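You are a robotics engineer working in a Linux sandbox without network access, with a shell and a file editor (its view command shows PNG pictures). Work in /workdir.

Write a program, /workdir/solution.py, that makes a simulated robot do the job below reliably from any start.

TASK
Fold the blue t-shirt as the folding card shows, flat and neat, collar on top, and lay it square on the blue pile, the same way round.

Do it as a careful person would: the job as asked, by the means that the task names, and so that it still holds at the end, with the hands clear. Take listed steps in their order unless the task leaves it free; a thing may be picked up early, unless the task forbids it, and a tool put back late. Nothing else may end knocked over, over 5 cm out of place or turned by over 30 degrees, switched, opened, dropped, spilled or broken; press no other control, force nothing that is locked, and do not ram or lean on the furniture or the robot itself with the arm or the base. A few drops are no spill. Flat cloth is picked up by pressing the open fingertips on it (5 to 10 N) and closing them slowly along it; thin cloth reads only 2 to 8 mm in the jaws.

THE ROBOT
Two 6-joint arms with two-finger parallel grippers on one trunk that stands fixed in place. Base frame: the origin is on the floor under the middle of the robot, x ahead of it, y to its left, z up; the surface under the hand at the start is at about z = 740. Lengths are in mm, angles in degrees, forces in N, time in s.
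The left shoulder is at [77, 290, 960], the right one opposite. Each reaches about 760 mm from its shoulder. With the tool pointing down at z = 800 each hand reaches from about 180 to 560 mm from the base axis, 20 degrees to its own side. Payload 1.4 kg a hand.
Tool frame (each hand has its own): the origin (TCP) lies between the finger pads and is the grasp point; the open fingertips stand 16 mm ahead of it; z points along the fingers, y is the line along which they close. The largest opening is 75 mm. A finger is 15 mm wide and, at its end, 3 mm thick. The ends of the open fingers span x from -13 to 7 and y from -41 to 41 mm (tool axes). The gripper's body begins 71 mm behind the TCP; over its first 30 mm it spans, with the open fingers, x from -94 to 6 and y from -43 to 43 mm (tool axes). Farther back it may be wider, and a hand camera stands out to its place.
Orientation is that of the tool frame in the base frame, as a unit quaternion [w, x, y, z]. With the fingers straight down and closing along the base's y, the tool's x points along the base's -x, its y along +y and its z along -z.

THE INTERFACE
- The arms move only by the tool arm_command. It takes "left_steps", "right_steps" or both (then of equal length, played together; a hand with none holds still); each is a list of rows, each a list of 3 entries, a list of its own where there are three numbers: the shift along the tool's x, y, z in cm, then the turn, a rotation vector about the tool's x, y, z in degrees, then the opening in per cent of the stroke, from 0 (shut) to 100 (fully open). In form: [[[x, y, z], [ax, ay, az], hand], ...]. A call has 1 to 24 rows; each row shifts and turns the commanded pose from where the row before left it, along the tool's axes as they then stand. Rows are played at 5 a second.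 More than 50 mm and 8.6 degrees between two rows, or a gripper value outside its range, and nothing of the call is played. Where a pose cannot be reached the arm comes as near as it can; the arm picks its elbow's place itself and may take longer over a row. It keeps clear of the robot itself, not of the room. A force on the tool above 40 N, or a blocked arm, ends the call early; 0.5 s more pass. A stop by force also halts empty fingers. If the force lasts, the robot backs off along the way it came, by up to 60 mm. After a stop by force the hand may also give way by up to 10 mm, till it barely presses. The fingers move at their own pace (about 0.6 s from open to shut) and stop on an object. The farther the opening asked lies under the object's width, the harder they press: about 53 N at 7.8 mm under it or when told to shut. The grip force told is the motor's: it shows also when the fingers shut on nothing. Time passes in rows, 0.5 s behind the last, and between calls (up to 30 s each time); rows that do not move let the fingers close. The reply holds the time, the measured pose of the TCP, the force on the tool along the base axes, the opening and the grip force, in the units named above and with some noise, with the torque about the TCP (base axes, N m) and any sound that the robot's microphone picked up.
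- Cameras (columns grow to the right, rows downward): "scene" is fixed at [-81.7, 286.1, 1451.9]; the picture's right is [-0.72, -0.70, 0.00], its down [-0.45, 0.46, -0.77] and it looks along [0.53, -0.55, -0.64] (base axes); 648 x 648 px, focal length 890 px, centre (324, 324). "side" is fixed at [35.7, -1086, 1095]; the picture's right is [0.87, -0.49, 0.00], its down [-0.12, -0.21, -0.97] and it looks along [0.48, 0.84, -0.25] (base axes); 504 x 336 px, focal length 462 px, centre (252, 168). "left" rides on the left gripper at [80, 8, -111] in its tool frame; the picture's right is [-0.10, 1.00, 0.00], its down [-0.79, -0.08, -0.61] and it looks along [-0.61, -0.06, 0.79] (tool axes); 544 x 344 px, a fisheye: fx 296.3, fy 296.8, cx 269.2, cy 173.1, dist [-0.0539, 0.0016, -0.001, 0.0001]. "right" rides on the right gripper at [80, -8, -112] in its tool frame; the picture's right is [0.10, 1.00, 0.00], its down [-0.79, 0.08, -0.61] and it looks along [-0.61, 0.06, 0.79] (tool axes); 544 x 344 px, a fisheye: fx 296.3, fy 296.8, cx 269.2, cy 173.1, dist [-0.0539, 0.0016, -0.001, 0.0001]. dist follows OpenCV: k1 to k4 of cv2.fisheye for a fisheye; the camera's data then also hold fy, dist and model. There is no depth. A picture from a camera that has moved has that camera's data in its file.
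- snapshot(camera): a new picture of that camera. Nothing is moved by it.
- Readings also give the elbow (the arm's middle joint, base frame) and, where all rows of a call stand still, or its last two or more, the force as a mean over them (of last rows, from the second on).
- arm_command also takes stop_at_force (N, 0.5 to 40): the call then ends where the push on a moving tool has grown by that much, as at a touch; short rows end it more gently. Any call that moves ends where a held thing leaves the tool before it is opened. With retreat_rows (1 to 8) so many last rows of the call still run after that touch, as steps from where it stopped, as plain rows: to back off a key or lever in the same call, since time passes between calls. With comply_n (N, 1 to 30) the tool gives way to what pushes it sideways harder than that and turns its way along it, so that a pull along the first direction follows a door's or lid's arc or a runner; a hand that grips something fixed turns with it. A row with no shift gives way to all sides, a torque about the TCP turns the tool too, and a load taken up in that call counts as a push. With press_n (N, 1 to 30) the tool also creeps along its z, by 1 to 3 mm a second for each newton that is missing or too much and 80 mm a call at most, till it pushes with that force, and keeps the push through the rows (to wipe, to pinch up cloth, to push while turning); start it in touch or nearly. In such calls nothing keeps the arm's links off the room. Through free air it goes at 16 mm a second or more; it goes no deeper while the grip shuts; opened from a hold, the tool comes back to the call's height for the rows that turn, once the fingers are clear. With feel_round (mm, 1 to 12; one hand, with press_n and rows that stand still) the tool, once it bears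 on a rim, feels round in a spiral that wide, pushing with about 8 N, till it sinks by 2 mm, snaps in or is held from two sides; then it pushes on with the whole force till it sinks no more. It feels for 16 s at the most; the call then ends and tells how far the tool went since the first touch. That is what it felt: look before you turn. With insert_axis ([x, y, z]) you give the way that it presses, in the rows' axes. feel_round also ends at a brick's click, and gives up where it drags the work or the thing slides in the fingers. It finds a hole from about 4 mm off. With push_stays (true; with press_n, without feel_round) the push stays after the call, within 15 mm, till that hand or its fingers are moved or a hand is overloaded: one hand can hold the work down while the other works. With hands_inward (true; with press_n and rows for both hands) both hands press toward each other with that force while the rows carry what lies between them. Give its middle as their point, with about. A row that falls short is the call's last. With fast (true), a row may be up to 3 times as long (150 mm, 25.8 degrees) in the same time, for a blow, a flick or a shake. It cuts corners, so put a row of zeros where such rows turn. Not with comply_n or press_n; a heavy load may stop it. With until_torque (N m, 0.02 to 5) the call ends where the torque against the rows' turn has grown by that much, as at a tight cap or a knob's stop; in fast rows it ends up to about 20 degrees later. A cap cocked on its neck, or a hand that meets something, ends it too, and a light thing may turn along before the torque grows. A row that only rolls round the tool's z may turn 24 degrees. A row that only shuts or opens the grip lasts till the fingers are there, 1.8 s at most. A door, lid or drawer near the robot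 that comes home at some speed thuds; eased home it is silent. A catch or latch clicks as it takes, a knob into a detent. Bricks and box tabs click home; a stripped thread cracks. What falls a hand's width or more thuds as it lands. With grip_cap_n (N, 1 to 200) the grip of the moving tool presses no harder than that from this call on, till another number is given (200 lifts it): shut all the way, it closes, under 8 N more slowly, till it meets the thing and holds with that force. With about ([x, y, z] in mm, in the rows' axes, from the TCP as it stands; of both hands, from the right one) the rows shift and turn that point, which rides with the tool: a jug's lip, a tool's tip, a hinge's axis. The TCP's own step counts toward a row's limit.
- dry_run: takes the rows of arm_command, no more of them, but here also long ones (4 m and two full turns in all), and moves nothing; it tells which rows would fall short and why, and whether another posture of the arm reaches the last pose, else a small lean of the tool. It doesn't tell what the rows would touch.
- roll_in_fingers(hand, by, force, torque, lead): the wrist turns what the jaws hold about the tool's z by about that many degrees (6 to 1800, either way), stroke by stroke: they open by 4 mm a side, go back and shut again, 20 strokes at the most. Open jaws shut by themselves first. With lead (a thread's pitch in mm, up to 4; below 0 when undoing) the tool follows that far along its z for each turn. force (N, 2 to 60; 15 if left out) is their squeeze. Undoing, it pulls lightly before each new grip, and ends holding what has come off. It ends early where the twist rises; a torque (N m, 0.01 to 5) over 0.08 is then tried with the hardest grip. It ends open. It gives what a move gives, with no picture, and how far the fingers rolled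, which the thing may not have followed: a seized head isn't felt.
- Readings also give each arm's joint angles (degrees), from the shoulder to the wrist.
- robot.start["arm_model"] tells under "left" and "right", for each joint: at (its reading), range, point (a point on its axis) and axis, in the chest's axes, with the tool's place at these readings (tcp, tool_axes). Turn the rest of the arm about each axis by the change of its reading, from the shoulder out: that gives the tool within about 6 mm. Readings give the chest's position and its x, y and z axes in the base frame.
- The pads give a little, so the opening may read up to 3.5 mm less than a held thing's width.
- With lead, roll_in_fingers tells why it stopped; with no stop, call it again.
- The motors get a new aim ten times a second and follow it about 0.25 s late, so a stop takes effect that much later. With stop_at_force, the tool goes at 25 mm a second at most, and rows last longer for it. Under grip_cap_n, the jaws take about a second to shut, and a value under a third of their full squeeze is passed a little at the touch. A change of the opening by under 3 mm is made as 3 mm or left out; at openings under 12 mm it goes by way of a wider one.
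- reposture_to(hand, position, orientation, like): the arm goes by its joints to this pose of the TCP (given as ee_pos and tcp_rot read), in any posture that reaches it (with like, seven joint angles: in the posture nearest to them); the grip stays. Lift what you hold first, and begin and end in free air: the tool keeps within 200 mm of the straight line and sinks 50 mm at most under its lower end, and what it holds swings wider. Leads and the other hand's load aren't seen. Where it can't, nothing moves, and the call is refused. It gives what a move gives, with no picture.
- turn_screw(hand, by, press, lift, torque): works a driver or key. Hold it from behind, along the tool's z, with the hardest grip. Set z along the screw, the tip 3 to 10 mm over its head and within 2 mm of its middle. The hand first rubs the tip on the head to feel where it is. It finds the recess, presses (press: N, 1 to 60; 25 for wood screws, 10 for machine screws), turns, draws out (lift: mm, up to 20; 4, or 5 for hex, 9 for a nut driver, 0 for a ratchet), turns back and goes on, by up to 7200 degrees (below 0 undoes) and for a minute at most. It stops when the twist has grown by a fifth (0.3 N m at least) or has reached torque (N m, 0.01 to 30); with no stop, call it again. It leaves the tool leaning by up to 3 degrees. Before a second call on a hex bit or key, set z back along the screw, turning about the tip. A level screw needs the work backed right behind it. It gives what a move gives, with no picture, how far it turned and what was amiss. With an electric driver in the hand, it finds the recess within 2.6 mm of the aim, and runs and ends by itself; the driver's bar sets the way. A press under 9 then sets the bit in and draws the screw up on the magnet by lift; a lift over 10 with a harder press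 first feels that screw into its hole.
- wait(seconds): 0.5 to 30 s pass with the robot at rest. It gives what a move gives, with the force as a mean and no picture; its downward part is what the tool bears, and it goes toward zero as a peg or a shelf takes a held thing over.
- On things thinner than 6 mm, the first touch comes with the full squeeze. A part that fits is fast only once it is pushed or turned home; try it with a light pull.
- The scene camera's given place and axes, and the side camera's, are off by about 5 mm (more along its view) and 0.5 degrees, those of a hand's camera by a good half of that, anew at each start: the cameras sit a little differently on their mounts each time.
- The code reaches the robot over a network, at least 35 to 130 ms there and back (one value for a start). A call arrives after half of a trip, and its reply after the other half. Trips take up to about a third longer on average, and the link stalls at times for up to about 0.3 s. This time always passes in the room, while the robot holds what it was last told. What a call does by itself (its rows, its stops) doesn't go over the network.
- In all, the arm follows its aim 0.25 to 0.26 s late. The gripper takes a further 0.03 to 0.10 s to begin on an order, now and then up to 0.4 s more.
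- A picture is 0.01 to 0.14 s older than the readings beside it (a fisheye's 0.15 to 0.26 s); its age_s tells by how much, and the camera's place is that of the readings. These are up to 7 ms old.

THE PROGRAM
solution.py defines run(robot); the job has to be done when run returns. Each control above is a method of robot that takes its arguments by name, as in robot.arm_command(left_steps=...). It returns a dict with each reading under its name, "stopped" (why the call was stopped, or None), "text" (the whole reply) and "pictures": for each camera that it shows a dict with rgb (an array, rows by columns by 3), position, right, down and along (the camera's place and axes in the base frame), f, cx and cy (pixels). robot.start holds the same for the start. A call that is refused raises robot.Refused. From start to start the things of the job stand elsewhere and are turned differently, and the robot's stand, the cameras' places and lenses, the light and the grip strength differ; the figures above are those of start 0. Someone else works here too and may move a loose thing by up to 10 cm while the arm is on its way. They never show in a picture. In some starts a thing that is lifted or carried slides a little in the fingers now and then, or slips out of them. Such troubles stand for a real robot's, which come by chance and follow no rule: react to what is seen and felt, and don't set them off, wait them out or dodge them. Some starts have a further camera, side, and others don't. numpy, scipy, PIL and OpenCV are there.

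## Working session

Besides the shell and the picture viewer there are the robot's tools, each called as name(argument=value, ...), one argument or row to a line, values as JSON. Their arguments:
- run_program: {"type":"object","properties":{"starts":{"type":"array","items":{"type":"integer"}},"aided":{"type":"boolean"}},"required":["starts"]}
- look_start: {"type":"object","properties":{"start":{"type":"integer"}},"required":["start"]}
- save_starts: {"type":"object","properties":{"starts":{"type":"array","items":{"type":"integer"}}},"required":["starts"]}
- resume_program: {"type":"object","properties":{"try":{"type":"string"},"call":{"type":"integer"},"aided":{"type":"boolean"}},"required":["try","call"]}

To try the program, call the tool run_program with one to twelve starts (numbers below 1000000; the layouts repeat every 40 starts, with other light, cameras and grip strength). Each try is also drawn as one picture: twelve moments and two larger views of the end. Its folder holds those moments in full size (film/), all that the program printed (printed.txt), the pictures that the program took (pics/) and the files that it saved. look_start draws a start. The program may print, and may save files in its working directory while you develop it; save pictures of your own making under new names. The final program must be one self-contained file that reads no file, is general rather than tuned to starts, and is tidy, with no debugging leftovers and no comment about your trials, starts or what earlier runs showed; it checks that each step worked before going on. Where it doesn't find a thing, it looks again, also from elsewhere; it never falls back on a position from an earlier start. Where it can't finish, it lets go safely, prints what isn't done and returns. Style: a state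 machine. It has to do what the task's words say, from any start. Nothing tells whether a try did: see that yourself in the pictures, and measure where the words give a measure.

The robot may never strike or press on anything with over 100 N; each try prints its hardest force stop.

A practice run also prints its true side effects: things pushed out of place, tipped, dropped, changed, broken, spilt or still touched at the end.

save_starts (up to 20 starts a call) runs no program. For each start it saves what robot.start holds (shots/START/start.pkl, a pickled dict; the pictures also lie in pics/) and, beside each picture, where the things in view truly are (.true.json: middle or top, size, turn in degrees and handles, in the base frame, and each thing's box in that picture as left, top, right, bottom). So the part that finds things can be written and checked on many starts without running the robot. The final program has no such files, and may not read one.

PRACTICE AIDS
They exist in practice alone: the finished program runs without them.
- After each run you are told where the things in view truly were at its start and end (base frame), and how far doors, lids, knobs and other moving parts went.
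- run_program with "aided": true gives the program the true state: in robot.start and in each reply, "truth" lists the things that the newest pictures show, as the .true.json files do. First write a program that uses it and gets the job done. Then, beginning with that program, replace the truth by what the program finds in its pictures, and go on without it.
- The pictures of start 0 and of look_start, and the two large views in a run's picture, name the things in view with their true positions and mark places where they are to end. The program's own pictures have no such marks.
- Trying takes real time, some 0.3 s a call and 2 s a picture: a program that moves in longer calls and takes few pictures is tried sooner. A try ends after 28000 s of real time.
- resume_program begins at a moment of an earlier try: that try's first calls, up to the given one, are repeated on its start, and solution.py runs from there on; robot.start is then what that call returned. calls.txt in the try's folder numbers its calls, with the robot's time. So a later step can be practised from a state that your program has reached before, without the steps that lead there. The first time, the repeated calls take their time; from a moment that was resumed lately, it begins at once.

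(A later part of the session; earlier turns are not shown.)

```bash
cd /workdir; cat prog/d_job.py
```

```text
# --------------------------------------------------------------------------
# Handling cloth
# --------------------------------------------------------------------------

# A pinch near an edge of the cloth: the inner finger lands depth inside the edge.
# borders are the lines along which the cloth is expected to end there, for a last look.
Grip = namedtuple("Grip", "edge inward depth opening angles borders", defaults=((),))
# How a cloth is pinched: its height loose and pressed, the push, how far the hand
# follows the outer finger (1 leaves the inner one still), and the least good opening.
Stuff = namedtuple("Stuff", "loose pressed force follow thinnest")
ONE_LAYER = Stuff(3, 2, 8.5, 1.0, EMPTY)
TWO_LAYERS = Stuff(10, 6, 10.0, 0.5, 2.4)
ALL_LAYERS = Stuff(25, 9, 10.0, 0.5, 4.0)
HEEL = 10.0        # a tilted finger touches this far behind the middle of its end
NEAREST = 236.0    # nearer to the trunk than this x, a hand can't pinch a hem


class Hands:
    """Pinching, laying over and pushing cloth on the table."""

    def __init__(self, arms, eyes):
        self.arms, self.eyes = arms, eyes

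    def approach(self, goals, weights=(1, 1, 1)):
        """Bring hands to their goals and a hand without one out of the way."""
        goals = {hand: goals.get(hand) or self.arms.parked(hand) for hand in HANDS}
        for _ in range(3):
            if self.arms.travel(goals, weights):
                return
            self.let_go()
        raise GiveUp("a hand was stopped on its way")

    def let_go(self, hands=HANDS, gap=36.0):
        """Open where the hands are and rise clear."""
        ways = {hand: self.arms.way[hand]._replace(force=NO_FORCE, gap=max(gap, self.arms.way[hand].gap)) for hand in hands}
        self.arms.move({hand: [way, way, way._replace(tip=way.tip + 70 * UP)] for hand, way in ways.items()})

    def edge_shift(self, hand, grip, level):
        """How far off its expected place the hand sees the cloth; None if its edge isn't there."""
        view, depths = self.eyes.view(hand), np.arange(-40.0, 41.0)
        normals, shifts = [], []
        for start, end in grip.borders:
            normal = toward(heading(end - start) + 90)
            normal *= np.sign(normal @ grip.inward)
            lines = mix(start, end, shares(24)[:, None])[:, None] + np.outer(depths, normal[:2])
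            cloth, shown = (view.sample(mask, lines, level) for mask in (view.cloth, view.shown))
            edges = np.cumsum(shown * 1 - cloth * 2, 1).argmax(1)
            found = [depths[at] + 0.5 for at, blue, seen in zip(edges, cloth, shown)
                     if 6 <= at < len(depths) - 7 and seen[at - 5:at + 7].all()
                     and blue[at + 1:].sum() > 0.8 * seen[at + 1:].sum()]
            if len(found) >= 6:
                normals.append(normal)
                shifts.append(np.median(found))
            elif not shifts:
                return None
        return np.linalg.pinv(normals) @ shifts

    def press(self, ways, force, weights):
        """Bear down on the cloth until each hand reads that force.  Gives the pushes that do it, or None."""
        pushes = {hand: force / 2 for hand in ways}
        for _ in range(4):
            paths = {}
            steps = int(max(norm(way.tip - self.arms.way[hand].tip) for hand, way in ways.items()) / 4) + 1
            for hand, way in ways.items():
                goal = way._replace(force=-pushes[hand] * UP)
                paths[hand] = [between(self.arms.way[hand], goal, share) for share in shares(steps)] + [goal] * 2
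            if not self.arms.move(paths, weights):
                return None
            missing = {hand: force - self.arms.force(hand)[2] for hand in ways}
            pushes = {hand: pushes[hand] + missing[hand] for hand in ways}
            if max(map(abs, missing.values())) < 2.5:
                break
        return pushes

    def pinch(self, grips, stuff, harder=0.0, weights=(4, 3, 8)):
        """Press the open fingertips on the cloth and close them along it.

        Gives how far each edge lay off its expected place, or None (with the hands clear) without a good hold.
        """
        arms, angles, closing = self.arms, {}, {}
        off = {hand: np.zeros(3) for hand in grips}
        for hand, grip in grips.items():
            lowest = grip.edge + grip.inward * grip.depth / 2 - 8 * UP
            angles[hand] = arms.reachable(hand, lowest, grip.angles, weights)[0]
            closing[hand] = toward(angles[hand][0] + 90) * np.sign(toward(angles[hand][0] + 90) @ grip.inward)

        def way(hand, height, shut=0.0, push=0.0):
            grip = grips[hand]
            depth = grip.depth - 1 - grip.opening / 2 * (1 - shut * stuff.follow)
            height += HEEL * abs(np.sin(np.radians(angles[hand][1])))
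            return Way(grip.edge + off[hand] + depth * closing[hand] + height * UP, angles[hand],
                       grip.opening * (1 - shut), -push * UP)

        def hover(hand, height):
            """As wide open as the trunk allows, for a free view."""
            above = way(hand, height)
            room = 2 * (above.tip[0] - NEAREST + 28) / max(abs(closing[hand][0]), 0.1)
            return above._replace(gap=np.clip(room, above.gap, OPEN))

        self.approach({hand: hover(hand, 80) for hand in grips}, weights)
        arms.move({hand: [hover(hand, stuff.loose + 20)] * 2 for hand in grips}, weights)
        arms.settle(grips, (1, 1, 0))
        for hand, grip in grips.items():
            if grip.borders:
                off[hand] = self.edge_shift(hand, grip, grip.edge[2] + stuff.loose / 2 + 1)
            if off[hand] is None:
                self.let_go(grips)
                return None
        arms.move({hand: [way(hand, stuff.loose + height) for height in (20, 17, 14)] for hand in grips}, weights)
        pushes = self.press({hand: way(hand, stuff.pressed) for hand in grips}, stuff.force + harder, weights)
        if pushes and arms.move({hand: [way(hand, stuff.pressed, shut, pushes[hand]) for shut in np.r_[0, shares(6), 1]]
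                                 for hand in grips}, weights):
            if all(arms.gap(hand) > max(EMPTY, stuff.thinnest - harder) for hand in grips):
                return off
        self.let_go(grips)
        return None

    def lay_over(self, goals, rise, flatten, count, release, weights=(1, 1, 1)):
        """Carry what is pinched in an arch to the goals and let it slide off the fingers there."""
        arms, paths, leaving = self.arms, {}, {}
        for hand, goal in goals.items():
            start = arms.way[hand]
            arms.trim[hand] = np.zeros(3)
            span = (goal.tip - start.tip) * [1, 1, 0]
            paths[hand] = []
            for share in shares(count):
                height = rise * norm(span) / 2 * np.sin(np.pi * share)
                height *= 1 - flatten * max(0, 2 * ease(share) - 1) ** 0.7
                paths[hand].append(Way(mix(start.tip, goal.tip, ease(share)) + height * UP,
                                       mix(start.angles, goal.angles, share), 0))
            leaving[hand] = [(goal.tip + onward * unit(span) + up * UP, gap) for onward, up, gap in release]
        starts = {hand: arms.way[hand]._replace(force=NO_FORCE) for hand in goals}
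        if not (arms.move(paths, weights) and all(arms.gap(hand) > EMPTY for hand in goals)):
            self.put_back(starts)
            return False
        arms.move({hand: [Way(tip, arms.way[hand].angles, gap) for tip, gap in leaving[hand]] for hand in goals},
                  weights)
        return True

    def put_back(self, starts):
        """After a slip: lay what is still held back where it was taken, and let go."""
        if any(self.arms.gap(hand) > EMPTY for hand in starts):
            paths = {}
            for hand, start in starts.items():
                here = self.arms.way[hand]
                paths[hand] = [Way(mix(here.tip, start.tip + 8 * UP, share) + 40 * np.sin(np.pi * share) * UP,
                                   mix(here.angles, start.angles, share), 0) for share in shares(12)]
            self.arms.move(paths)
        self.let_go(starts)

    def push(self, start, goal, spots, stuff, force, gap, count, tilt=0.0):
        """Press open hands on the cloth and slide it from one frame to another.

        spots holds each hand's u, v and yaw in the moving frame.
        """
        weights = (3, 2, 4)

        def way(hand, frame, height, push=0.0, drag=0.0):
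            u, v, yaw = spots[hand]
            onward = unit(goal(u, v) - start(u, v)) * min(1, norm(goal(u, v) - start(u, v)) / 40)
            return Way(frame(u, v, height), (frame.angle + yaw, tilt, 0), gap, drag * onward - push * UP)

        self.approach({hand: way(hand, start, stuff.loose + 70) for hand in spots}, weights)
        frames = [start.towards(goal, (share + ease(share)) / 2) for share in shares(count)] + [goal]
        self.arms.move({hand: [way(hand, start, stuff.loose + 5)] for hand in spots}, weights)
        pushes = self.press({hand: way(hand, start, stuff.pressed) for hand in spots}, force, weights)
        if pushes:
            self.arms.move({hand: [way(hand, frame, stuff.pressed, pushes[hand], 0.6 * force) for frame in frames]
                            for hand in spots}, weights)
        self.let_go(spots)


# --------------------------------------------------------------------------
# The job
# --------------------------------------------------------------------------

CUFF = (335.0, 252.5)                # where a sleeve is taken, as u, v
CREASE = {1: ((0.0, 68.0), (400.0, 90.0)), -1: ((0.0, 70.0), (400.0, 92.0))}  # the line over which it is laid
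HEM_OPENING, HEM_HEIGHT = 36, 33
HEM_DEPTH, HEM_END = 41.0, 414.0     # the hem is taken so far in, and laid at this u
FLAP_RELEASE = ((4, 0, 10), (10, 0, 22), (16, 0, 32), (24, 6, 32), (30, 25, 32), (30, 70, 32))
HEM_RELEASE = ((3, 0, 10), (9, 2, 20), (16, 5, 28), (24, 12, 28), (22, 35, 28), (0, 70, 28))
TURN_FORCE = 8.0
LAY = dict(follow=0.5, lean=0, release=((0, 0, 0, 12), (0, 0, 0, 24), (2, 6, 3, 36), (4, 24, 20, 36), (4, 40, 80, 36)),
           inset=22, opening=44, depth=32, tilt=(34, 28), taut=6, far=122, near=-94, arc=0.1, dip=30, low=20,
           end_tilt=(40, 28), top_tilt=(50, 28), count=18)


class Job:
    """The states of the job.  Each is a method that returns the next one, or None at the end."""

    def __init__(self, robot):
        self.arms = Arms(robot)
        self.eyes = Eyes(robot, self.arms)
        self.hands = Hands(self.arms, self.eyes)
        self.tries = Counter()
        self.left_to_do = ["fold the sides in", "fold the hem up", "lay the shirt on the pile"]
        self.shirt = self.bundle = self.pile = None
        self.folded, self.widths = (), {}
        self.size = FOLDED_SIZE
        self.free = self.table_edge = self.stray = self.stage = None

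    def attempt(self, what, limit):
        """Count an attempt; gives the number of earlier ones."""
        self.tries[what] += 1
        if self.tries[what] > limit:
            raise GiveUp("could not " + what)
        return self.tries[what] - 1

    def done(self, step):
        if step in self.left_to_do:
            self.left_to_do.remove(step)

    # ---- Finding things

    def survey(self):
        """Find the spread shirt, the pile and the free table, and learn the cameras' errors."""
        attempt = self.attempt("find the shirt and the pile", 5)
        near_edge, middle = ((240, 0), (330, 0), (240, -120), (240, 120), (420, 0))[attempt]
        views = self.eyes.overview(near_edge, middle, 230)
        everywhere = np.ones(MAP_CELLS.shape[:2], bool)
        shirt, score = TopMap(views).search(shirt_outline(), range(-44, 45, 4), everywhere)
        if score < 0.55:
            return self.survey
        x, errors = fit_solid(views, lambda x: shirt_solid(shirt.moved(*x)), (30, 30, 5),
                              UNKNOWN_VIEW, (45, 28, 14, 7), trust=4)
        self.eyes.learn(views, errors)
        self.shirt = shirt = shirt.moved(*x)
        under_shirt = TopMap.covered(shirt.place(shirt_outline()), 12)
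        aside = ~TopMap.covered(shirt.place(shirt_outline()), 90)
        raised = TopMap(views, TABLE + PILE_HEIGHT / 2)
        raised.cloth &= ~under_shirt
        pile, score = raised.search(folded_outline(), range(-40, 41, 5), aside & (MAP_CELLS[..., 0] < 620))
        if score < 0.45:
            return self.survey
        self.pile = self.fit_pile(views, pile)
        top = TopMap(views)
        self.table_edge = self.front_edge(top.wood)
        in_front = shirt.local(MAP_CELLS)[..., 0] < 60
        self.free = (top.wood | under_shirt | in_front) & ~TopMap.covered(self.pile.place(folded_outline()), 10)
        return self.draw_near

    @staticmethod
    def fit_pile(views, guess):
        x = fit_solid(views, lambda x: pile_solid(guess.moved(*x)), (25, 25, 10))[0]
        return Frame(guess(x[0], x[1]), guess.angle + x[2], TABLE + PILE_HEIGHT)

    @staticmethod
    def front_edge(wood):
        """A frame on the table's front edge, with u pointing onto the table."""
        wood = cv2.morphologyEx(wood.astype(np.uint8), cv2.MORPH_OPEN, np.ones((3, 3))) > 0
        columns = np.nonzero(wood.any(0))[0]
        fronts = MAP_CELLS[wood.argmax(0)[columns], columns]
        best = None, -1
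        for angle in np.arange(-25, 25.1, 0.5):
            depth = fronts @ toward(angle)[:2]
            support = np.sum(depth < depth.min() + 7)
            if support > best[1]:
                best = Frame(toward(angle) * (depth.min() + 3), angle), support
        return best[0]

    def inspect_shirt(self):
        """See where the shirt lies and which of its sides are in."""
        attempt = self.attempt("fold the sides in", 14)
        views = self.eyes.overview(self.shirt.origin[0], self.shirt(200, 0)[1] + 40 * (attempt % 3 - 1) * (attempt > 4))
        top = TopMap(views)
        top.cloth &= ~TopMap.covered(self.pile.place(folded_outline()), 40)
        nearby = norm(MAP_CELLS - self.shirt.origin[:2]) < 140
        angles = self.shirt.angle + np.arange(-18, 19, 3)
        matches = {sides: top.search(shirt_outline(sides), angles, nearby) for sides in ((), (1,), (-1,), (1, -1))}
        self.folded = max(matches, key=lambda sides: matches[sides][1])
        guess, score = matches[self.folded]
        if score < 0.45:
            return self.inspect_shirt
        x = fit_solid(views, lambda x: shirt_solid(guess.moved(*x[:3]), self.folded, 92 + x[3:5], 92 + x[5:7]),
                      (20, 15, 4, 10, 10, 10, 10), trust=2)[0]
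        self.shirt, self.widths = guess.moved(*x[:3]), {1: 92 + x[3:5], -1: 92 + x[5:7]}
        self.stray = self.stray_point(top)
        if self.stray is not None:
            return self.tuck_in
        if len(self.folded) < 2:
            return self.fold_side
        self.done("fold the sides in")
        return self.make_room if self.hem_room() < 0 else self.fold_hem

    def stray_point(self, top):
        """u, v of the cloth that sticks out farthest from a folded side, if any does."""
        cloth = cv2.morphologyEx(top.cloth.astype(np.uint8), cv2.MORPH_OPEN, np.ones((3, 3)))
        patch = cv2.connectedComponents(cloth)[1]
        under_strip = TopMap.covered(self.shirt.place(shirt_outline((1, -1))))
        points = self.shirt.local(MAP_CELLS[patch == np.bincount(patch[under_strip & (cloth > 0)]).argmax()])
        points = points[np.isin(np.sign(points[:, 1]), self.folded) & (abs(points[:, 1]) < 280)
                        & (abs(points[:, 0] - SHIRT_LENGTH / 2) < SHIRT_LENGTH / 2 + 40)]
        out = points[abs(points[:, 1]) > mix(108, 120, points[:, 0] / SHIRT_LENGTH)]
        if len(out) < 6:
            return None
        tips = out[abs(out[:, 1]) > abs(out[:, 1]).max() - 8]
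        return tips[norm(tips - np.median(tips, 0)).argmin()]

    # ---- Folding

    @staticmethod
    def reach(shirt, u, v):
        """How far the arm that has farther to go must reach for the point u, v of its own side."""
        return max(norm((shirt(u, side * v) - SHOULDER[HAND_ON[side]])[:2]) for side in (1, -1))

    def strain(self, shirt):
        """By how much folding the sleeves would overstretch an arm, with the shirt in this place."""
        return max(self.reach(shirt, CUFF[0], 235) - 565, self.reach(shirt, CUFF[0], -60) - 655)

    def draw_near(self):
        """Slide the spread shirt over the free table, if it lies too far off to be folded well."""
        shirt, outline = self.shirt, shirt_outline()
        if self.strain(shirt) < 18:
            return self.fold_side
        blocked = ~(self.free | TopMap.covered(shirt.place(outline), 35))

        def cost(goal):
            return max(self.strain(goal), -5) + norm(goal.origin - shirt.origin) / 8 + abs(goal.angle - shirt.angle) / 2

        def fits(goal):
            border = goal.place(outline)
            return (self.table_edge.local(border)[:, 0].min() > 5 and border[:, 0].min() > 170
                    and np.sum(TopMap.covered(border, 35) & blocked) < 12)

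        goals = [Frame(shirt.origin + (dx, dy, 0), shirt.angle + angle)
                 for dx in range(-100, 1, 10) for dy in range(-100, 101, 10) for angle in range(-12, 13, 4)]
        goal = next(filter(fits, sorted(goals, key=cost)), shirt)
        if cost(goal) > cost(shirt) - 8:
            return self.fold_side
        self.hands.push(shirt, goal, {hand: (30, 130 * SIDE[hand], -60 * SIDE[hand]) for hand in HANDS},
                        ONE_LAYER, 4.5, 60, 10)
        self.shirt = goal
        return self.inspect_shirt

    def fold_side(self):
        """Take a sleeve by its cuff and lay it over; the side of the shirt follows it."""
        side = 1 if -1 in self.folded else -1
        hand, shirt = HAND_ON[side], self.shirt
        retries = self.attempt("fold the %s sleeve in" % hand, 4)
        grip = Grip(shirt(CUFF[0], side * CUFF[1]), -side * shirt.v, 22 + 3 * retries, 34,
                    (shirt.angle + 15 * side, 0, 0), [shirt.place(HALF_SHIRT[at:at + 2] * [1, side]) for at in (3, 5)])
        off = self.hands.pinch({hand: grip}, ONE_LAYER, retries / 2, (2, 1, 8))
        if off:
            tip = self.across_crease(self.arms.way[hand].tip - off[hand], side) + off[hand]
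            goal = Way(np.r_[tip[:2], TABLE + 10], (shirt.angle - 15 * side, 0, 0), 0)
            self.hands.lay_over({hand: goal}, 0.75, 0.4, 12, FLAP_RELEASE)
        return self.inspect_shirt

    def across_crease(self, point, side):
        start, end = (self.shirt(u, side * v) for u, v in CREASE[side])
        across = np.cross(UP, unit(end - start))
        return point - 2 * across * dot(point - start, across)

    def tuck_in(self):
        """Lay a corner that stayed out over onto the strip."""
        retries = self.attempt("tuck in what sticks out", 4)
        (u, v), shirt = self.stray, self.shirt
        side = int(np.sign(v))
        hand = HAND_ON[side]
        grip = Grip(shirt(np.clip(u, 14, 400), v), -side * shirt.v, 30, 36, (shirt.angle, 0, 0))
        held = self.hands.pinch({hand: grip}, ONE_LAYER._replace(loose=8, follow=0.5), retries / 2, (2, 1, 8))
        if held:
            goal = Way(self.across_crease(self.arms.way[hand].tip, side) + 10 * UP, grip.angles, 0)
            self.hands.lay_over({hand: goal}, 0.8, 0.0, 9, FLAP_RELEASE)
        return self.inspect_shirt

    def hem_room(self):
        """How much nearer to the trunk the hem could lie and still be pinched."""
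        return min(self.shirt(HEM_DEPTH - HEM_OPENING / 2, v)[0] for v in (-70, 70)) - NEAREST

    def make_room(self):
        """Slide the strip away from the trunk, by its far end."""
        self.attempt("make room at the hem", 3)
        goal = self.shirt.moved(18 - self.hem_room(), 0)
        self.hands.push(self.shirt, goal, {hand: (300, 62 * SIDE[hand], -90 * SIDE[hand]) for hand in HANDS},
                        TWO_LAYERS._replace(loose=25), 4.5, 60, 8, 30)
        self.shirt = goal
        return self.inspect_shirt

    def fold_hem(self):
        """Take the hem's corners with both hands and lay them at the collar."""
        retries = self.attempt("fold the hem up", 5)
        shirt, left, right = self.shirt, self.widths[1], self.widths[-1]
        middle, apart = (left - right) / 2, np.clip((left[0] + right[0]) / 2 - 24, 64, 80)
        grips = {HAND_ON[side]: Grip(shirt(0, middle[0] + side * apart), shirt.u, HEM_DEPTH, HEM_OPENING,
                                     (shirt.angle - 90 * side, 30, 0), [shirt.place(np.array([(0, 20 * side), (0, 80 * side)]))])
                 for side in (1, -1)}
        if not self.hands.pinch(grips, TWO_LAYERS, retries * 0.8):
            return self.inspect_shirt
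        pull = min(1.1 * (self.reach(shirt, HEM_END - HEM_DEPTH, apart) - 575), self.hem_room() + 8)
        if pull > 12:
            ways = {hand: self.arms.way[hand]._replace(force=NO_FORCE) for hand in HANDS}
            self.arms.move({hand: [way._replace(tip=way.tip + 12 * UP - pull * share * shirt.u)
                                   for share in np.linspace(0, 1, 7)] for hand, way in ways.items()}, (2, 3, 1))
            shirt = self.shirt = shirt.moved(-pull, 0)
        goals = {HAND_ON[side]: Way(shirt(HEM_END - HEM_DEPTH, middle[1] + side * apart, HEM_HEIGHT),
                                    (shirt.angle - 90 * side, 30, 15 * side), 0) for side in (1, -1)}
        if not self.hands.lay_over(goals, 0.75, 0.0, 16, HEM_RELEASE, (2, 3, 1)):
            return self.inspect_shirt
        self.bundle = shirt.moved(SHIRT_LENGTH - FOLDED_SIZE[0] / 2, middle.mean())
        return self.inspect_bundle

    # ---- Turning the bundle round and laying it on the pile

    def inspect_bundle(self):
        """Measure the folded shirt, and see whether it lies ready to be taken by its fold."""
        attempt = self.attempt("turn the folded shirt round", 12)
        views = self.eyes.overview(self.bundle.origin[0] - 150, self.bundle.origin[1] + 30 * (attempt > 5), 190)
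        top = TopMap(views, TABLE + 12)
        top.cloth &= ~TopMap.covered(self.pile.place(folded_outline()), 20)
        guess, score = top.search(folded_outline(self.size), self.bundle.angle + np.arange(-40, 41, 4),
                                  norm(MAP_CELLS - self.bundle.origin[:2]) < 140)
        if score < 0.45:
            return self.inspect_bundle
        x = fit_solid(views, lambda x: bundle_solid(guess.moved(*x[:3]), self.size + x[3:]), (20, 20, 10, 20, 15, 15))[0]
        self.bundle, self.size = guess.moved(*x[:3]), self.size + x[3:]
        self.done("fold the hem up")
        self.stage = self.turning_place()
        if abs(wrap(self.bundle.angle - 180)) < 14 and norm(self.bundle.origin - self.stage) < 45:
            return self.find_pile
        return self.turn_bundle

    def turning_place(self):
        """A place between the arms with room to turn the folded shirt."""
        radius = norm(self.size[:2]) / 2
        places = MAP_CELLS[::2, ::2].reshape(-1, 2)
        places = places[norm(places - (400, -20)) < 200]
        room = np.minimum(signed_distance(self.pile.place(folded_outline()), places) - 30,
                          self.table_edge.local(places)[:, 0] - 10)
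        cost = norm(places - (400, -20)) + 5 * np.maximum(radius - room, 0)
        return np.r_[places[cost.argmin()], TABLE]

    def turn_bundle(self):
        """Slide the folded shirt to that place, or turn it there, under a flat-pressed open hand."""
        bundle = self.bundle
        hand = min(HANDS, key=lambda hand: norm(bundle.origin - SHOULDER[hand]))
        far = norm(bundle.origin - self.stage) > 60
        angle = 0 if far else np.clip(wrap(180 - bundle.angle) * 1.05, -100, 100)
        outward = heading(self.stage - SHOULDER[hand])
        self.bundle = Frame(self.stage, bundle.angle + angle)
        self.hands.push(bundle, self.bundle, {hand: (0, 0, outward - angle / 2 - bundle.angle)},
                        ALL_LAYERS._replace(loose=35, pressed=12), 5 if far else TURN_FORCE, OPEN,
                        max(10, int(abs(angle) / 6)))
        self.bundle = Frame(self.stage, bundle.angle + 0.85 * angle)
        return self.inspect_bundle

    def pile_views(self):
        """The pile as the fixed camera sees it, and from two places above it."""
        hand = HAND_ON[int(np.sign(self.pile.origin[1]))]
        views = [self.eyes.view("scene")]
        for v in (-55 * SIDE[hand], 55 * SIDE[hand]):
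            tip = self.pile(-90, v, 185)
            tip[0] = max(tip[0], 240)
            self.hands.approach({hand: Way(tip, (self.pile.angle / 2, 0, 0), OPEN)})
            views.append(self.eyes.view(hand))
        return views

    def find_pile(self):
        """Measure the pile from near by."""
        self.attempt("find the pile", 6)
        views = self.pile_views()
        top = TopMap(views, TABLE + PILE_HEIGHT / 2)
        top.cloth &= ~TopMap.covered(self.bundle.place(folded_outline(self.size)), 20)
        guess, score = top.search(folded_outline(), self.pile.angle + np.arange(-24, 25, 4),
                                  norm(MAP_CELLS - self.pile.origin[:2]) < 160)
        if score < 0.45:
            return self.find_pile
        expected, self.pile = self.pile, self.fit_pile(views, guess)
        return self.find_pile if norm(self.pile.origin - expected.origin) > 45 else self.lay_on_pile

    def lay_on_pile(self):
        """Lift the folded shirt by the corners of its fold, so that it hangs, and lay it down print up."""
        retries = self.attempt("pick up the folded shirt", 5)
        arms, bundle, pile, length, P = self.arms, self.bundle, self.pile, self.size[0], LAY
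        angle, end = wrap(bundle.angle + 180), -1
        corner = self.size[1] / 2 - P["inset"]
        grips = {HAND_ON[side]: Grip(bundle(-length / 2, -side * corner), bundle.u, P["depth"] + 5 * retries, P["opening"] + 3 * retries,
                                     (angle - 90 * side, tilt, P["lean"] * side),
                                     [bundle.place(np.array([(-length / 2, -side * 15), (-length / 2, -side * corner)]))])
                 for side, tilt in zip((1, -1), P["tilt"])}
        if not self.hands.pinch(grips, ALL_LAYERS._replace(follow=P["follow"] + 0.3 * (retries % 2)), retries * 0.5):
            return self.inspect_bundle
        starts = {hand: arms.way[hand]._replace(force=NO_FORCE) for hand in HANDS}
        middle = (starts["left"].tip + starts["right"].tip) / 2
        apart = norm(starts["left"].tip - starts["right"].tip) / 2 + P["taut"]
        arms.trim = {hand: np.zeros(3) for hand in HANDS}

        def carry(points, gap=0.0):
            """points: middle between the hands, heading of the fold, the hands' tilts."""
            paths = {HAND_ON[side]: [Way(place + side * apart * toward(heading + 90),
                                         (heading - 90 * side, tilts[k], 0), gap) for place, heading, tilts in points]
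                     for k, side in enumerate((1, -1))}
            return arms.move(paths, (1.5, 1, 1)) and all(arms.gap(hand) > EMPTY for hand in HANDS)

        lifted = middle - end * 90 * bundle.u + 310 * UP
        above = pile(P["far"], 0, length + 22)
        if not (carry([(middle - end * 90 * (1 - np.cos(s * np.pi / 2)) * bundle.u + 310 * s * UP, angle, P["tilt"])
                       for s in shares(9)])
                and carry([(mix(lifted, above, ease(s)), mix(angle, pile.angle, ease(s)), mix(P["tilt"], P["top_tilt"], s))
                           for s in shares(16)])):
            self.hands.put_back(starts)
            return self.inspect_bundle
        self.hanging()
        path = []
        for s in np.r_[0, shares(P["count"])]:
            back = mix(s, np.sin(s * np.pi / 2), P["arc"])
            up = mix(1 - s, np.cos(s * np.pi / 2), P["arc"])
            path.append((pile(mix(P["far"], P["near"], back), 0, mix(P["low"], length - 8 - P["dip"], up)),
                         pile.angle, mix(P["top_tilt"], P["end_tilt"], s)))
        carry([(pile(P["far"], 0, length), pile.angle, P["top_tilt"])] + path)
        self.hanging()
        arms.move({hand: [arms.way[hand]._replace(
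            tip=arms.way[hand].tip + end * back * pile.u + out * SIDE[hand] * pile.v + up * UP, gap=gap)
            for back, out, up, gap in P["release"]]
            for hand in HANDS}, (1.5, 1, 1))
        return self.inspect_pile

    def hanging(self):
        pass

    def inspect_pile(self):
        self.hands.approach({})
        self.pile_views()
        self.done("lay the shirt on the pile")
        return None


def run(robot):
    job = Job(robot)
    state = job.survey
    try:
        while state:
            state = state()
    except (GiveUp, robot.Refused) as reason:
        print("Stopping:", reason)
        job.hands.let_go()
    job.arms.travel({hand: job.arms.parked(hand) for hand in HANDS})
    print("Not done: " + "; ".join(job.left_to_do) if job.left_to_do else "The shirt is folded and on the pile.")
```

```bash
cd /workdir; cat prog/z_dev.py; cat var/v22.py; cat tools/mk.sh
```

```text
# ======================= development wrapper =======================
import os, sys, pickle, time, traceback
np.set_printoptions(precision=1, suppress=True, linewidth=220)
LOG=open('log.txt','a') if 'runs' in os.getcwd() else sys.stdout
def log(*a): print(re.sub(r' +',' ',' '.join(str(x) for x in a).replace('. ',' ').replace('.]',']')).replace('[ ','['),file=LOG,flush=True)
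START=int(re.findall(r'start(\d+)',os.getcwd())[-1]); SAVE='runs' in os.getcwd()
class Spy:
    def __init__(s,robot): s.robot=robot; s.start=robot.start; s.Refused=robot.Refused; s.n=0; s.tag='first'; s.truth={}; s.see(robot.start); s.t0=time.time(); s.time=0
    def see(s,r):
        for t in r.get('truth') or []:
            if 'neck' in t: s.truth['shirt']=t
            elif 'folded' in t['name']: s.truth[int(round((t['centre'][2]-750)/21))]=t
    def arm_command(s,**k):
        r=s.robot.arm_command(**k); s.n+=1; s.time=r['time_s']; return r
    def snapshot(s,camera,tag=None):
        r=s.robot.snapshot(camera=camera); s.n+=1; s.see(r)
        if SAVE: pickle.dump(dict(r['pictures'][camera],truth=dict(s.truth)),open('p_%s_%s_%03d.pkl'%(tag or s.tag,camera,s.n),'wb'))
        return r
def cloth_in(F,tag):
    t=SPY.truth.get('shirt')
    if not t: return
    f=lambda p:np.r_[F.local(np.array(p,float)),p[2]-F.origin[2]].round().astype(int).tolist()
    log('  T',tag,'own',[f(p) for p in t['own_corners']],'neck',f(t['neck']),'corners',[f(p)[:2] for p in t['corners']],'top',round(t['top_z']-F.origin[2]))
def true_pile():
    t=SPY.truth.get(2); return t and Frame(t['centre'],t['yaw']+90,802)
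_play=Arms.play
def play(s,aims):
    who=[f.name for f in traceback.extract_stack()[:-1] if f.name not in('move','<lambda>','play','<dictcomp>')][-1]; hands=list(aims[0]); ok=_play(s,aims); r=s.reading
    o=' #%d %s t%.0f'%(SPY.n,who,r['time_s'])
    for h in hands:
        w=s.way[h]; f=s.felt(h); o+=' | %s %s A%s e%s r%s F%s g%.1f'%(h[0],w.tip.round(),np.round(w.angles),(f.tip-w.tip).round(),(f.angles-w.angles).round(),np.round(r[h+'_ft_force']),s.gap(h))
    log(o,'' if ok else 'CUT'); return ok
Arms.play=play
_cmd=Spy.arm_command
def cmd(s,**k):
    r=_cmd(s,**k)
    for l in r['text'].split('\n'):
        if 'out of reach' in l or l.startswith('stopped'): log('  !',l[:200])
    return r
Spy.arm_command=cmd
_shift=Hands.edge_shift
def shift(s,hand,*a):
    tag=SPY.tag; SPY.tag='hover'; v=_shift(s,hand,*a); SPY.tag=tag; log('  shift',hand,v); return v
Hands.edge_shift=shift
_search=TopMap.search
def search(s,*a):
    f,sc=_search(s,*a); log('  search',f.origin[:2],round(f.angle),'%.2f'%sc); return f,sc
TopMap.search=search
def hanging(s):
    s.hang=getattr(s,'hang',0)+1; tag='hang' if s.hang%2 else 'lay'; SPY.snapshot('scene',tag); P=true_pile()
    if P: cloth_in(P,tag); log('  tips',[np.r_[P.local(s.arms.felt(h).tip),s.arms.felt(h).tip[2]-802].round() for h in HANDS])
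Job.hanging=hanging
def report(job,name):
    if name=='survey': log('  errors',job.eyes.error,'edge',job.table_edge and (job.table_edge.origin[:2],job.table_edge.angle),'strain',job.shirt and round(job.strain(job.shirt)))
    if name in('survey','inspect_shirt') and job.shirt: log('  shirt',job.shirt.origin[:2],round(job.shirt.angle,1),job.folded,job.widths,getattr(job,'stray',None)); cloth_in(job.shirt,name)
    if name=='inspect_bundle': log('  bundle',job.bundle.origin[:2],round(job.bundle.angle,1),job.size); cloth_in(job.bundle,name)
    P=true_pile()
    if name in('survey','find_pile') and job.pile: log('  pile',job.pile.origin[:2],round(job.pile.angle,1),'ERR',P and (P.local(job.pile.origin),round(job.pile.angle-P.angle,1)))
    if name=='inspect_pile' and P: cloth_in(P,'FINAL'); log('  piles',[(SPY.truth[k]['centre'],SPY.truth[k]['yaw']) for k in(2,1,0) if k in SPY.truth])
RESUME=None; STOP=None
def variant(): pass
def run(robot):
    global SPY
    SPY=Spy(robot); job=Job(SPY); name='survey'; variant()
    if RESUME:
        run_,call=RESUME[START]; d=pickle.load(open('/workdir/runs/%s_start%d/s_%03d.pkl'%(run_,START,call),'rb')); SPY.n=call; SPY.truth=d['truth']; name=d['name']
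        for o,k in((job,'job'),(job.arms,'arms'),(job.eyes,'eyes')): o.__dict__.update(restore(d[k]))
    try:
        while name:
            if SAVE: pickle.dump(dict(name=name,truth=SPY.truth,job=store(job,'arms','eyes','hands'),arms=store(job.arms,'robot'),eyes=store(job.eyes,'robot','arms')),open('s_%03d.pkl'%SPY.n,'wb'))
            SPY.tag=name; log('==',name,'call',SPY.n,'t%.0f real%.0f'%(SPY.time,time.time()-SPY.t0)); nxt=getattr(job,name)(); report(job,name)
            name=nxt and nxt.__name__
            if STOP and name in STOP.split(): break
    except (GiveUp,robot.Refused) as reason: log('GIVEUP',reason); job.hands.let_go()
    except Exception: log('CRASH',traceback.format_exc())
    job.arms.travel({hand:job.arms.parked(hand) for hand in HANDS}); log('END t%.0f real%.0f'%(SPY.time,time.time()-SPY.t0),job.left_to_do)
    for c in('scene','side'):
        if c in robot.start['pictures']: SPY.snapshot(c,'end')
def store(o,*skip):
    f=lambda v:('Frame',v.origin,v.angle) if isinstance(v,Frame) else ('Way',tuple(v)) if isinstance(v,Way) else {k:f(x) for k,x in v.items()} if type(v) is dict else v
    return {k:f(v) for k,v in o.__dict__.items() if k not in skip}
def restore(v):
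    if type(v) is dict: return {k:restore(x) for k,x in v.items()}
    if type(v) is tuple and len(v) and isinstance(v[0],str): return Frame(v[1],v[2],v[1][2]) if v[0]=='Frame' else Way(*v[1]) if v[0]=='Way' else v
    return v
PLAN={0:(0,0,4),3:(1,1,6),7:(1,0,8),17:(0,1,4),23:(1,0,6),24:(0,1,8),25:(1,1,4),28:(0,0,6),29:(1,0,8),34:(1,1,4),38:(0,1,6),4:(1,0,8)}
def variant():
    global HEM_OPENING,HEM_DEPTH,HEM_HEIGHT,TWO_LAYERS,FORCE
    a,c,FORCE=PLAN[START]; log('VARIANT',a,c,FORCE)
    if a==1: HEM_OPENING,HEM_DEPTH,HEM_HEIGHT=44,36.,30; TWO_LAYERS=Stuff(10,6,10.,1.,2.0)
    if c==1: LAY.update(lean=LEAN)
LEAN=3
_hang=Job.hanging
def hanging(s):
    _hang(s)
    if s.hang%2==0:
        for h in HANDS: SPY.snapshot(h,'lay')
Job.hanging=hanging
def true_frame():
    P=true_pile(); t=SPY.truth['shirt']; C=np.array(t['corners']); C=C[np.argsort(P.local(C)[:,0])]; f,c=C[:2].mean(0),C[2:].mean(0)
    F=Frame(f,heading(c-f),802); return F.moved((F.local(np.array(t['neck']))[0]+11-6)/2,0)
_ip=Job.inspect_pile
def inspect_pile(s):
    _ip(s); s.n_ip=getattr(s,'n_ip',0)+1; P=true_pile(); F=true_frame(); log('  SQ',P.local(F.origin).round(),round(F.angle-P.angle))
    return s.square_up if s.n_ip<3 and (s.n_ip==1 or norm(P.local(F.origin))>7 or abs(F.angle-P.angle)>3) else None
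def square_up(s):
    P=true_pile(); F=true_frame()
    if s.n_ip==1 and norm(P.local(F.origin))<12: P=P.moved(0,15)
    s.hands.push(F,P,{'right':(0,0,90 if START%2 else 0)},ALL_LAYERS._replace(loose=35,pressed=12),FORCE,OPEN,8); return s.inspect_pile
Job.inspect_pile=inspect_pile; Job.square_up=square_up
#!/bin/bash
# mk.sh [variant file]: dev build;  mk.sh final: the plain program
cd /workdir; if [ "$1" = final ]; then cat prog/[a-d]_*.py > solution.py; else cat prog/[a-d]_*.py prog/z_dev.py $1 > solution.py; fi; python3 -m py_compile solution.py
```

```bash
cd /workdir; for s in 0 4 7 17 23 24 25 28 29 34; do echo "-- $s $(grep VARIANT runs/022_start$s/log.txt)"; grep -E 'SQ|T FINAL|T lay' runs/022_start$s/log.txt | sed 's/own.*neck/neck/;s/, / /g'; done; cat tools/top.py; cat tools/pin.py
```

```text
-- 0 VARIANT 0 0 4
 T lay neck [106 22 2] corners [[-88 -72] [104 -92] [84 101] [-87 77]] top 51
 SQ [4 2] 3
 T FINAL neck [107 23 2] corners [[-93 -79] [111 -86] [84 101] [-115 69]] top 40
 SQ [3 2] 3
 T FINAL neck [107 26 2] corners [[-95 -79] [106 -90] [85 104] [-120 70]] top 39
 SQ [3 2] 3
 T FINAL neck [107 26 2] corners [[-95 -79] [106 -90] [85 104] [-120 70]] top 39
-- 4 VARIANT 1 0 8
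 T lay neck [110 22 2] corners [[-105 -76] [102 -78] [107 94] [-101 91]] top 42
 SQ [6 7] 0
 T FINAL neck [111 21 2] corners [[-102 -77] [103 -79] [109 93] [-107 92]] top 38
 SQ [6 8] 0
 T FINAL neck [112 22 2] corners [[-103 -77] [104 -78] [109 94] [-108 92]] top 39
 SQ [6 8] 0
 T FINAL neck [112 22 2] corners [[-103 -77] [104 -77] [109 94] [-108 92]] top 39
-- 7 VARIANT 1 0 8
 T lay neck [71 18 12] corners [[-89 -83] [81 -82] [48 106] [-100 69]] top 53
 SQ [-17 -2] 9
 T FINAL neck [74 18 8] corners [[-106 -89] [85 -83] [50 105] [-122 55]] top 46
 SQ [-14 -0] 8
 T FINAL neck [82 17 2] corners [[-106 -88] [86 -84] [52 106] [-123 59]] top 41
 SQ [-10 -1] 6
 T FINAL neck [89 11 2] corners [[-107 -86] [84 -89] [58 104] [-121 60]] top 42
-- 17 VARIANT 0 1 4
 T lay neck [94 -16 2] corners [[80 -113] [94 76] [-89 80] [-93 -78]] top 45
 SQ [-5 -9] -5
 T FINAL neck [94 -16 2] corners [[82 -114] [88 82] [-108 75] [-108 -75]] top 41
 SQ [1 3] -3
 T FINAL neck [104 3 2] corners [[-104 -66] [86 -105] [91 101] [-111 84]] top 37
 SQ [1 2] -3
 T FINAL neck [104 3 2] corners [[-104 -67] [86 -105] [91 101] [-111 83]] top 37
-- 23 VARIANT 1 0 6
 T lay neck [93 -11 2] corners [[-97 -78] [83 -101] [89 77] [-108 73]] top 42
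 SQ [-10 -5] -3
 T FINAL neck [93 -9 2] corners [[-112 -76] [84 -99] [88 80] [-124 76]] top 41
 SQ [-6 2] -3
 T FINAL neck [100 -1 2] corners [[80 -96] [94 89] [-123 82] [-111 -66]] top 40
 SQ [-5 3] -3
 T FINAL neck [100 -1 2] corners [[88 -92] [94 89] [-122 82] [-110 -66]] top 40
-- 24 VARIANT 0 1 8
 T lay neck [89 5 2] corners [[-97 -84] [73 -113] [72 83] [-108 66]] top 47
 SQ [-12 -13] -2
 T FINAL neck [89 5 2] corners [[-113 -80] [74 -114] [72 83] [-119 62]] top 47
 SQ [-11 -11] 0
 T FINAL neck [91 11 2] corners [[-113 -82] [77 -109] [73 88] [-123 59]] top 44
 SQ [-11 -11] 0
 T FINAL neck [92 12 2] corners [[-113 -82] [77 -108] [73 88] [-126 59]] top 44
-- 25 VARIANT 1 1 4
 T lay neck [92 14 2] corners [[-90 -86] [97 -77] [77 93] [-90 79]] top 40
 SQ [-4 2] 4
 T FINAL neck [93 15 2] corners [[-104 -82] [100 -76] [77 93] [-108 72]] top 36
 SQ [-3 4] 3
 T FINAL neck [97 15 2] corners [[-105 -81] [100 -76] [79 94] [-113 77]] top 36
 SQ [-2 4] 3
 T FINAL neck [98 15 2] corners [[-105 -81] [100 -76] [79 93] [-112 77]] top 36
-- 28 VARIANT 0 0 6
 T lay neck [99 2 2] corners [[95 -99] [89 92] [-85 88] [-88 -90]] top 38
 SQ [0 -1] 0
 T FINAL neck [101 4 2] corners [[99 -98] [90 94] [-105 81] [-105 -81]] top 36
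 SQ [0 1] 1
 T FINAL neck [101 7 2] corners [[101 -92] [91 97] [-108 81] [-104 -81]] top 34
-- 29 VARIANT 1 0 8
 T lay neck [113 -11 2] corners [[90 -100] [119 79] [-87 89] [-98 -74]] top 38
 SQ [7 2] -8
 T FINAL neck [114 -13 2] corners [[89 -101] [121 78] [-91 97] [-116 -62]] top 40
 SQ [5 9] -4
 T FINAL neck [114 0 2] corners [[96 -89] [114 91] [-98 98] [-118 -63]] top 37
 SQ [5 8] -4
 T FINAL neck [114 0 2] corners [[96 -89] [114 91] [-98 97] [-119 -63]] top 35
-- 34 VARIANT 1 1 4
 T lay neck [111 -40 2] corners [[79 -121] [123 58] [-73 82] [-94 -84]] top 42
 SQ [15 -8] -5
 T FINAL neck [113 -39 1] corners [[113 -93] [123 60] [-79 84] [-101 -81]] top 40
 SQ [9 -12] -8
 T FINAL neck [108 -32 2] corners [[84 -115] [116 66] [-86 86] [-105 -82]] top 38
 SQ [7 -9] -6
 T FINAL neck [106 -25 2] corners [[86 -111] [111 73] [-91 86] [-105 -82]] top 40
# top.py out run:start[:k] ... : rectified views of the laid shirt (right half from the 2nd hand view, left half from the first)
import sys; sys.path.insert(0,'/workdir/tools'); from dv import *
ims=[]; K=float(os.environ.get('K',1.0)); N=int(os.environ.get('N',4))
for a in sys.argv[2:]:
    run,s,k=(a.split(':')+['-1'])[:3]; st=states(run,s); idx=[i for i,x in enumerate(st) if x[1]['name']=='inspect_pile']
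    if not idx or int(k)>=len(idx): continue
    i=idx[int(k)]; n,d=st[i]; J=restore(d['job']); err=restore(d['eyes'])['error']; P=J['pile']
    vs=[mkview(f,c,err) for _,c,f in pics(run,s,n,st[i+1][0] if i+1<len(st) else 999) if 'inspect_pile' in f and c in HANDS][:2]
    uu,vv=np.meshgrid(np.arange(150,-150,-1/K),np.arange(140,-140,-1/K),indexing='ij'); cells=P.place(np.dstack([uu,vv])); acc=[]
    for v in vs:
        px=v.pixels(np.dstack([cells,np.full(uu.shape,P.origin[2]+15)])); im=cv2.remap(v.lens['rgb'][:,:,::-1].copy(),px[...,0],px[...,1],cv2.INTER_CUBIC).astype(np.float32)
        acc.append((np.clip(im*min(2.5,205/np.percentile(im.max(2),85)),0,255),v.sample(v.shown,cells,P.origin[2]+15),P.local(v.origin)[1]))
    acc.sort(key=lambda t:-t[2]); useL=np.where(acc[0][1]&acc[1][1],vv>0,acc[0][1]); im=np.ascontiguousarray(np.where(useL[...,None],acc[0][0],acc[1][0]).astype(np.uint8))
    px=lambda q:np.c_[(140-q[:,1])*K,(150-q[:,0])*K].round().astype(np.int32)
    T=vs[-1].lens['truth']; B=Frame(T[2]['centre'],T[2]['yaw']+90) if 2 in T else P
    cv2.polylines(im,[px(P.local(B.place(np.array([(-114.5,-94.5),(114.5,-94.5),(114.5,94.5),(-114.5,94.5)]))))],1,(0,255,255))
    if 'shirt' in T:
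        for p in px(P.local(np.array(T['shirt']['corners']+[T['shirt']['neck']]))): cv2.drawMarker(im,tuple(map(int,p)),(0,0,255),cv2.MARKER_CROSS,7)
    F=find_print(vs,P)
    if F and os.environ.get('PRINT'): cv2.polylines(im,[px(P.local(F.place(np.array([(-40,-55),(40,-55),(40,55),(-40,55)]))))],1,(0,255,0))
    cv2.putText(im,a,(3,13),0,.45,(0,0,0),1); ims.append(im)
grid([ims[i:i+N] for i in range(0,len(ims),N)],sys.argv[1])
# table of pinches: pin.py run state starts
import re,sys,glob
run,state=sys.argv[1:3]
for s in sys.argv[3:] or [d.split('start')[1] for d in sorted(glob.glob(f'/workdir/runs/{run}_start*'))]:
    for blk in open(f'/workdir/runs/{run}_start{s}/log.txt').read().split('== '):
        if not blk.startswith(state): continue
        L=[l for l in blk.split('\n') if re.match(r' #\d+ (pinch|press)',l)]; sh=dict(re.findall(r'shift (\w)\w+ (\S{1,5})',blk)); lo=[l for l in blk.split('\n') if re.match(r' #\d+ lay_over',l)]
        if len(L)<3 or 'CUT' in L[-1]: continue
        for k,(a,b) in enumerate(zip(L[-2].split('| ')[1:],L[-1].split('| ')[1:])):
            g=lambda t,x:re.search(x+r'\[([^\]]*)\]',t).group(1).replace('-0','0')
            print(s,a[0],g(a,' '),'A',g(a,'A'),'sh',sh.get(a[0]),'| e',g(a,'e'),'r',g(a,'r'),'F',[g(x.split('| ')[1+k],'F').split()[2] for x in L if 'press' in x],'| e',g(b,'e'),'F',g(b,'F').split()[2],b.split()[-1],'->',lo[0].split('| ')[1+k].split(' g')[-1].strip() if lo else '')
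```

```bash
cd /workdir; K=1.2 N=5 python3 tools/top.py v/a.png 022:0:0 022:4:0 022:7:0 022:17:0 022:23:0 022:24:0 022:25:0 022:28:0 022:29:0 022:34:0
```

```text
(no output)
```

View /workdir/v/a.png

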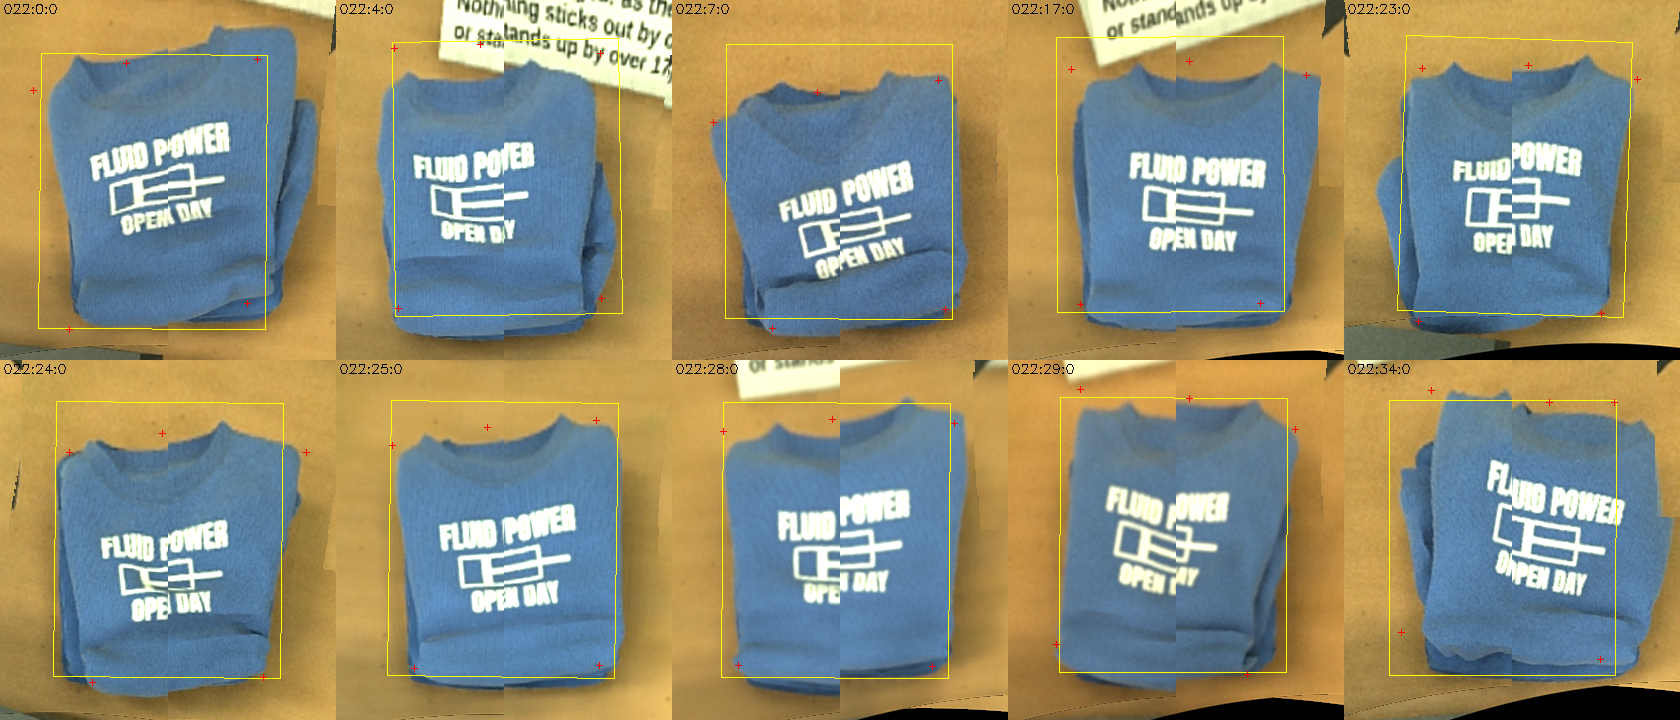

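```bash
cd /workdir; K=1.2 N=5 python3 tools/top.py v/a.png 022:0 022:4 022:7 022:17 022:23 022:24 022:25 022:28 022:29 022:34; for s in 0 7 17 34; do echo -- $s; awk '/== square_up/{p=1} p' runs/022_start$s/log.txt | grep -E 'press|push' ; done
```

```text
-- 0
 #109 push t209 | r [316 -436 842] A[9 0 0] e[-5 1 1] r[-1 -1 1] F[-0 -1 1] g74.4 
 #110 press t212 | r [316 -436 814] A[9 0 0] e[-1 1 -0] r[-1 0 -0] F[-1 -2 4] g74.4 
 #111 push t214 | r [310 -423 814] A[6 0 0] e[3 -2 0] r[-1 1 -0] F[3 -2 1] g74.4 
 #120 push t224 | r [315 -436 842] A[9 0 0] e[-7 6 -1] r[-1 -2 1] F[-1 0 2] g74.4 
 #121 press t226 | r [315 -436 814] A[9 0 0] e[1 2 -0] r[-1 0 -0] F[0 -1 4] g74.4 
 #122 push t229 | r [312 -438 814] A[6 0 0] e[2 2 -1] r[-0 0 -0] F[2 -0 4] g74.4 
-- 7
 #130 push t227 | r [306 -374 842] A[102 0 0] e[-10 -2 -2] r[1 0 2] F[0 -0 1] g74.2 
 #131 press t230 | r [306 -374 814] A[102 0 0] e[-5 -1 -3] r[1 0 1] F[-3 -1 7] g74.1 
 #132 push t232 | r [323 -371 814] A[93 0 0] e[-5 -2 -4] r[-0 0 1] F[-5 -1 5] g74.2 
 #141 push t246 | r [310 -372 842] A[101 0 0] e[-9 -2 -2] r[1 0 2] F[0 -1 1] g74.2 
 #142 press t249 | r [310 -372 814] A[101 0 0] e[-5 -1 -3] r[1 0 1] F[-2 -1 8] g74.1 
 #143 push t251 | r [323 -371 814] A[93 0 0] e[-7 -1 -3] r[-1 -0 1] F[-6 0 5] g74.1 
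-- 17
 #100 push t190 | r [313 -437 842] A[85 0 0] e[-5 3 -2] r[1 0 2] F[0 -0 1] g73.8 
 #101 press t192 | r [313 -437 814] A[85 0 0] e[2 1 -1] r[1 -0 0] F[-2 0 6] g73.8 
 #102 push t195 | r [318 -413 814] A[90 0 0] e[6 -3 1] r[1 -1 -0] F[2 -3 1] g73.8 
 #111 push t209 | r [319 -425 842] A[87 0 0] e[-7 1 -3] r[1 0 2] F[-0 -0 3] g73.8 
 #112 press t212 | r [319 -425 814] A[87 0 0] e[1 -0 -1] r[1 -0 1] F[-1 0 6] g73.8 
 #113 push t214 | r [318 -428 814] A[90 0 0] e[1 -1 -1] r[0 -1 1] F[1 0 4] g73.8 
-- 34
 #100 push t181 | r [316 -448 842] A[-8 0 0] e[-7 1 -3] r[-1 -2 0] F[0 -1 0] g74.8 
 #101 press t184 | r [316 -448 814] A[-8 0 0] e[0 -2 1] r[-1 1 -1] F[-0 -1 5] g74.8 
 #102 push t186 | r [301 -439 814] A[-3 0 0] e[1 -3 1] r[1 1 -1] F[3 -3 0] g74.8 
 #111 push t195 | r [310 -452 842] A[-11 0 0] e[-6 3 0] r[-1 -2 -0] F[-0 -1 2] g74.8 
 #112 press t198 | r [310 -452 814] A[-11 0 0] e[-0 -1 -0] r[-1 0 -1] F[-0 -0 3] g74.8 
 #113 push t200 | r [301 -439 814] A[-3 0 0] e[0 -5 -1] r[0 1 -1] F[2 -3 1] g74.8 
```

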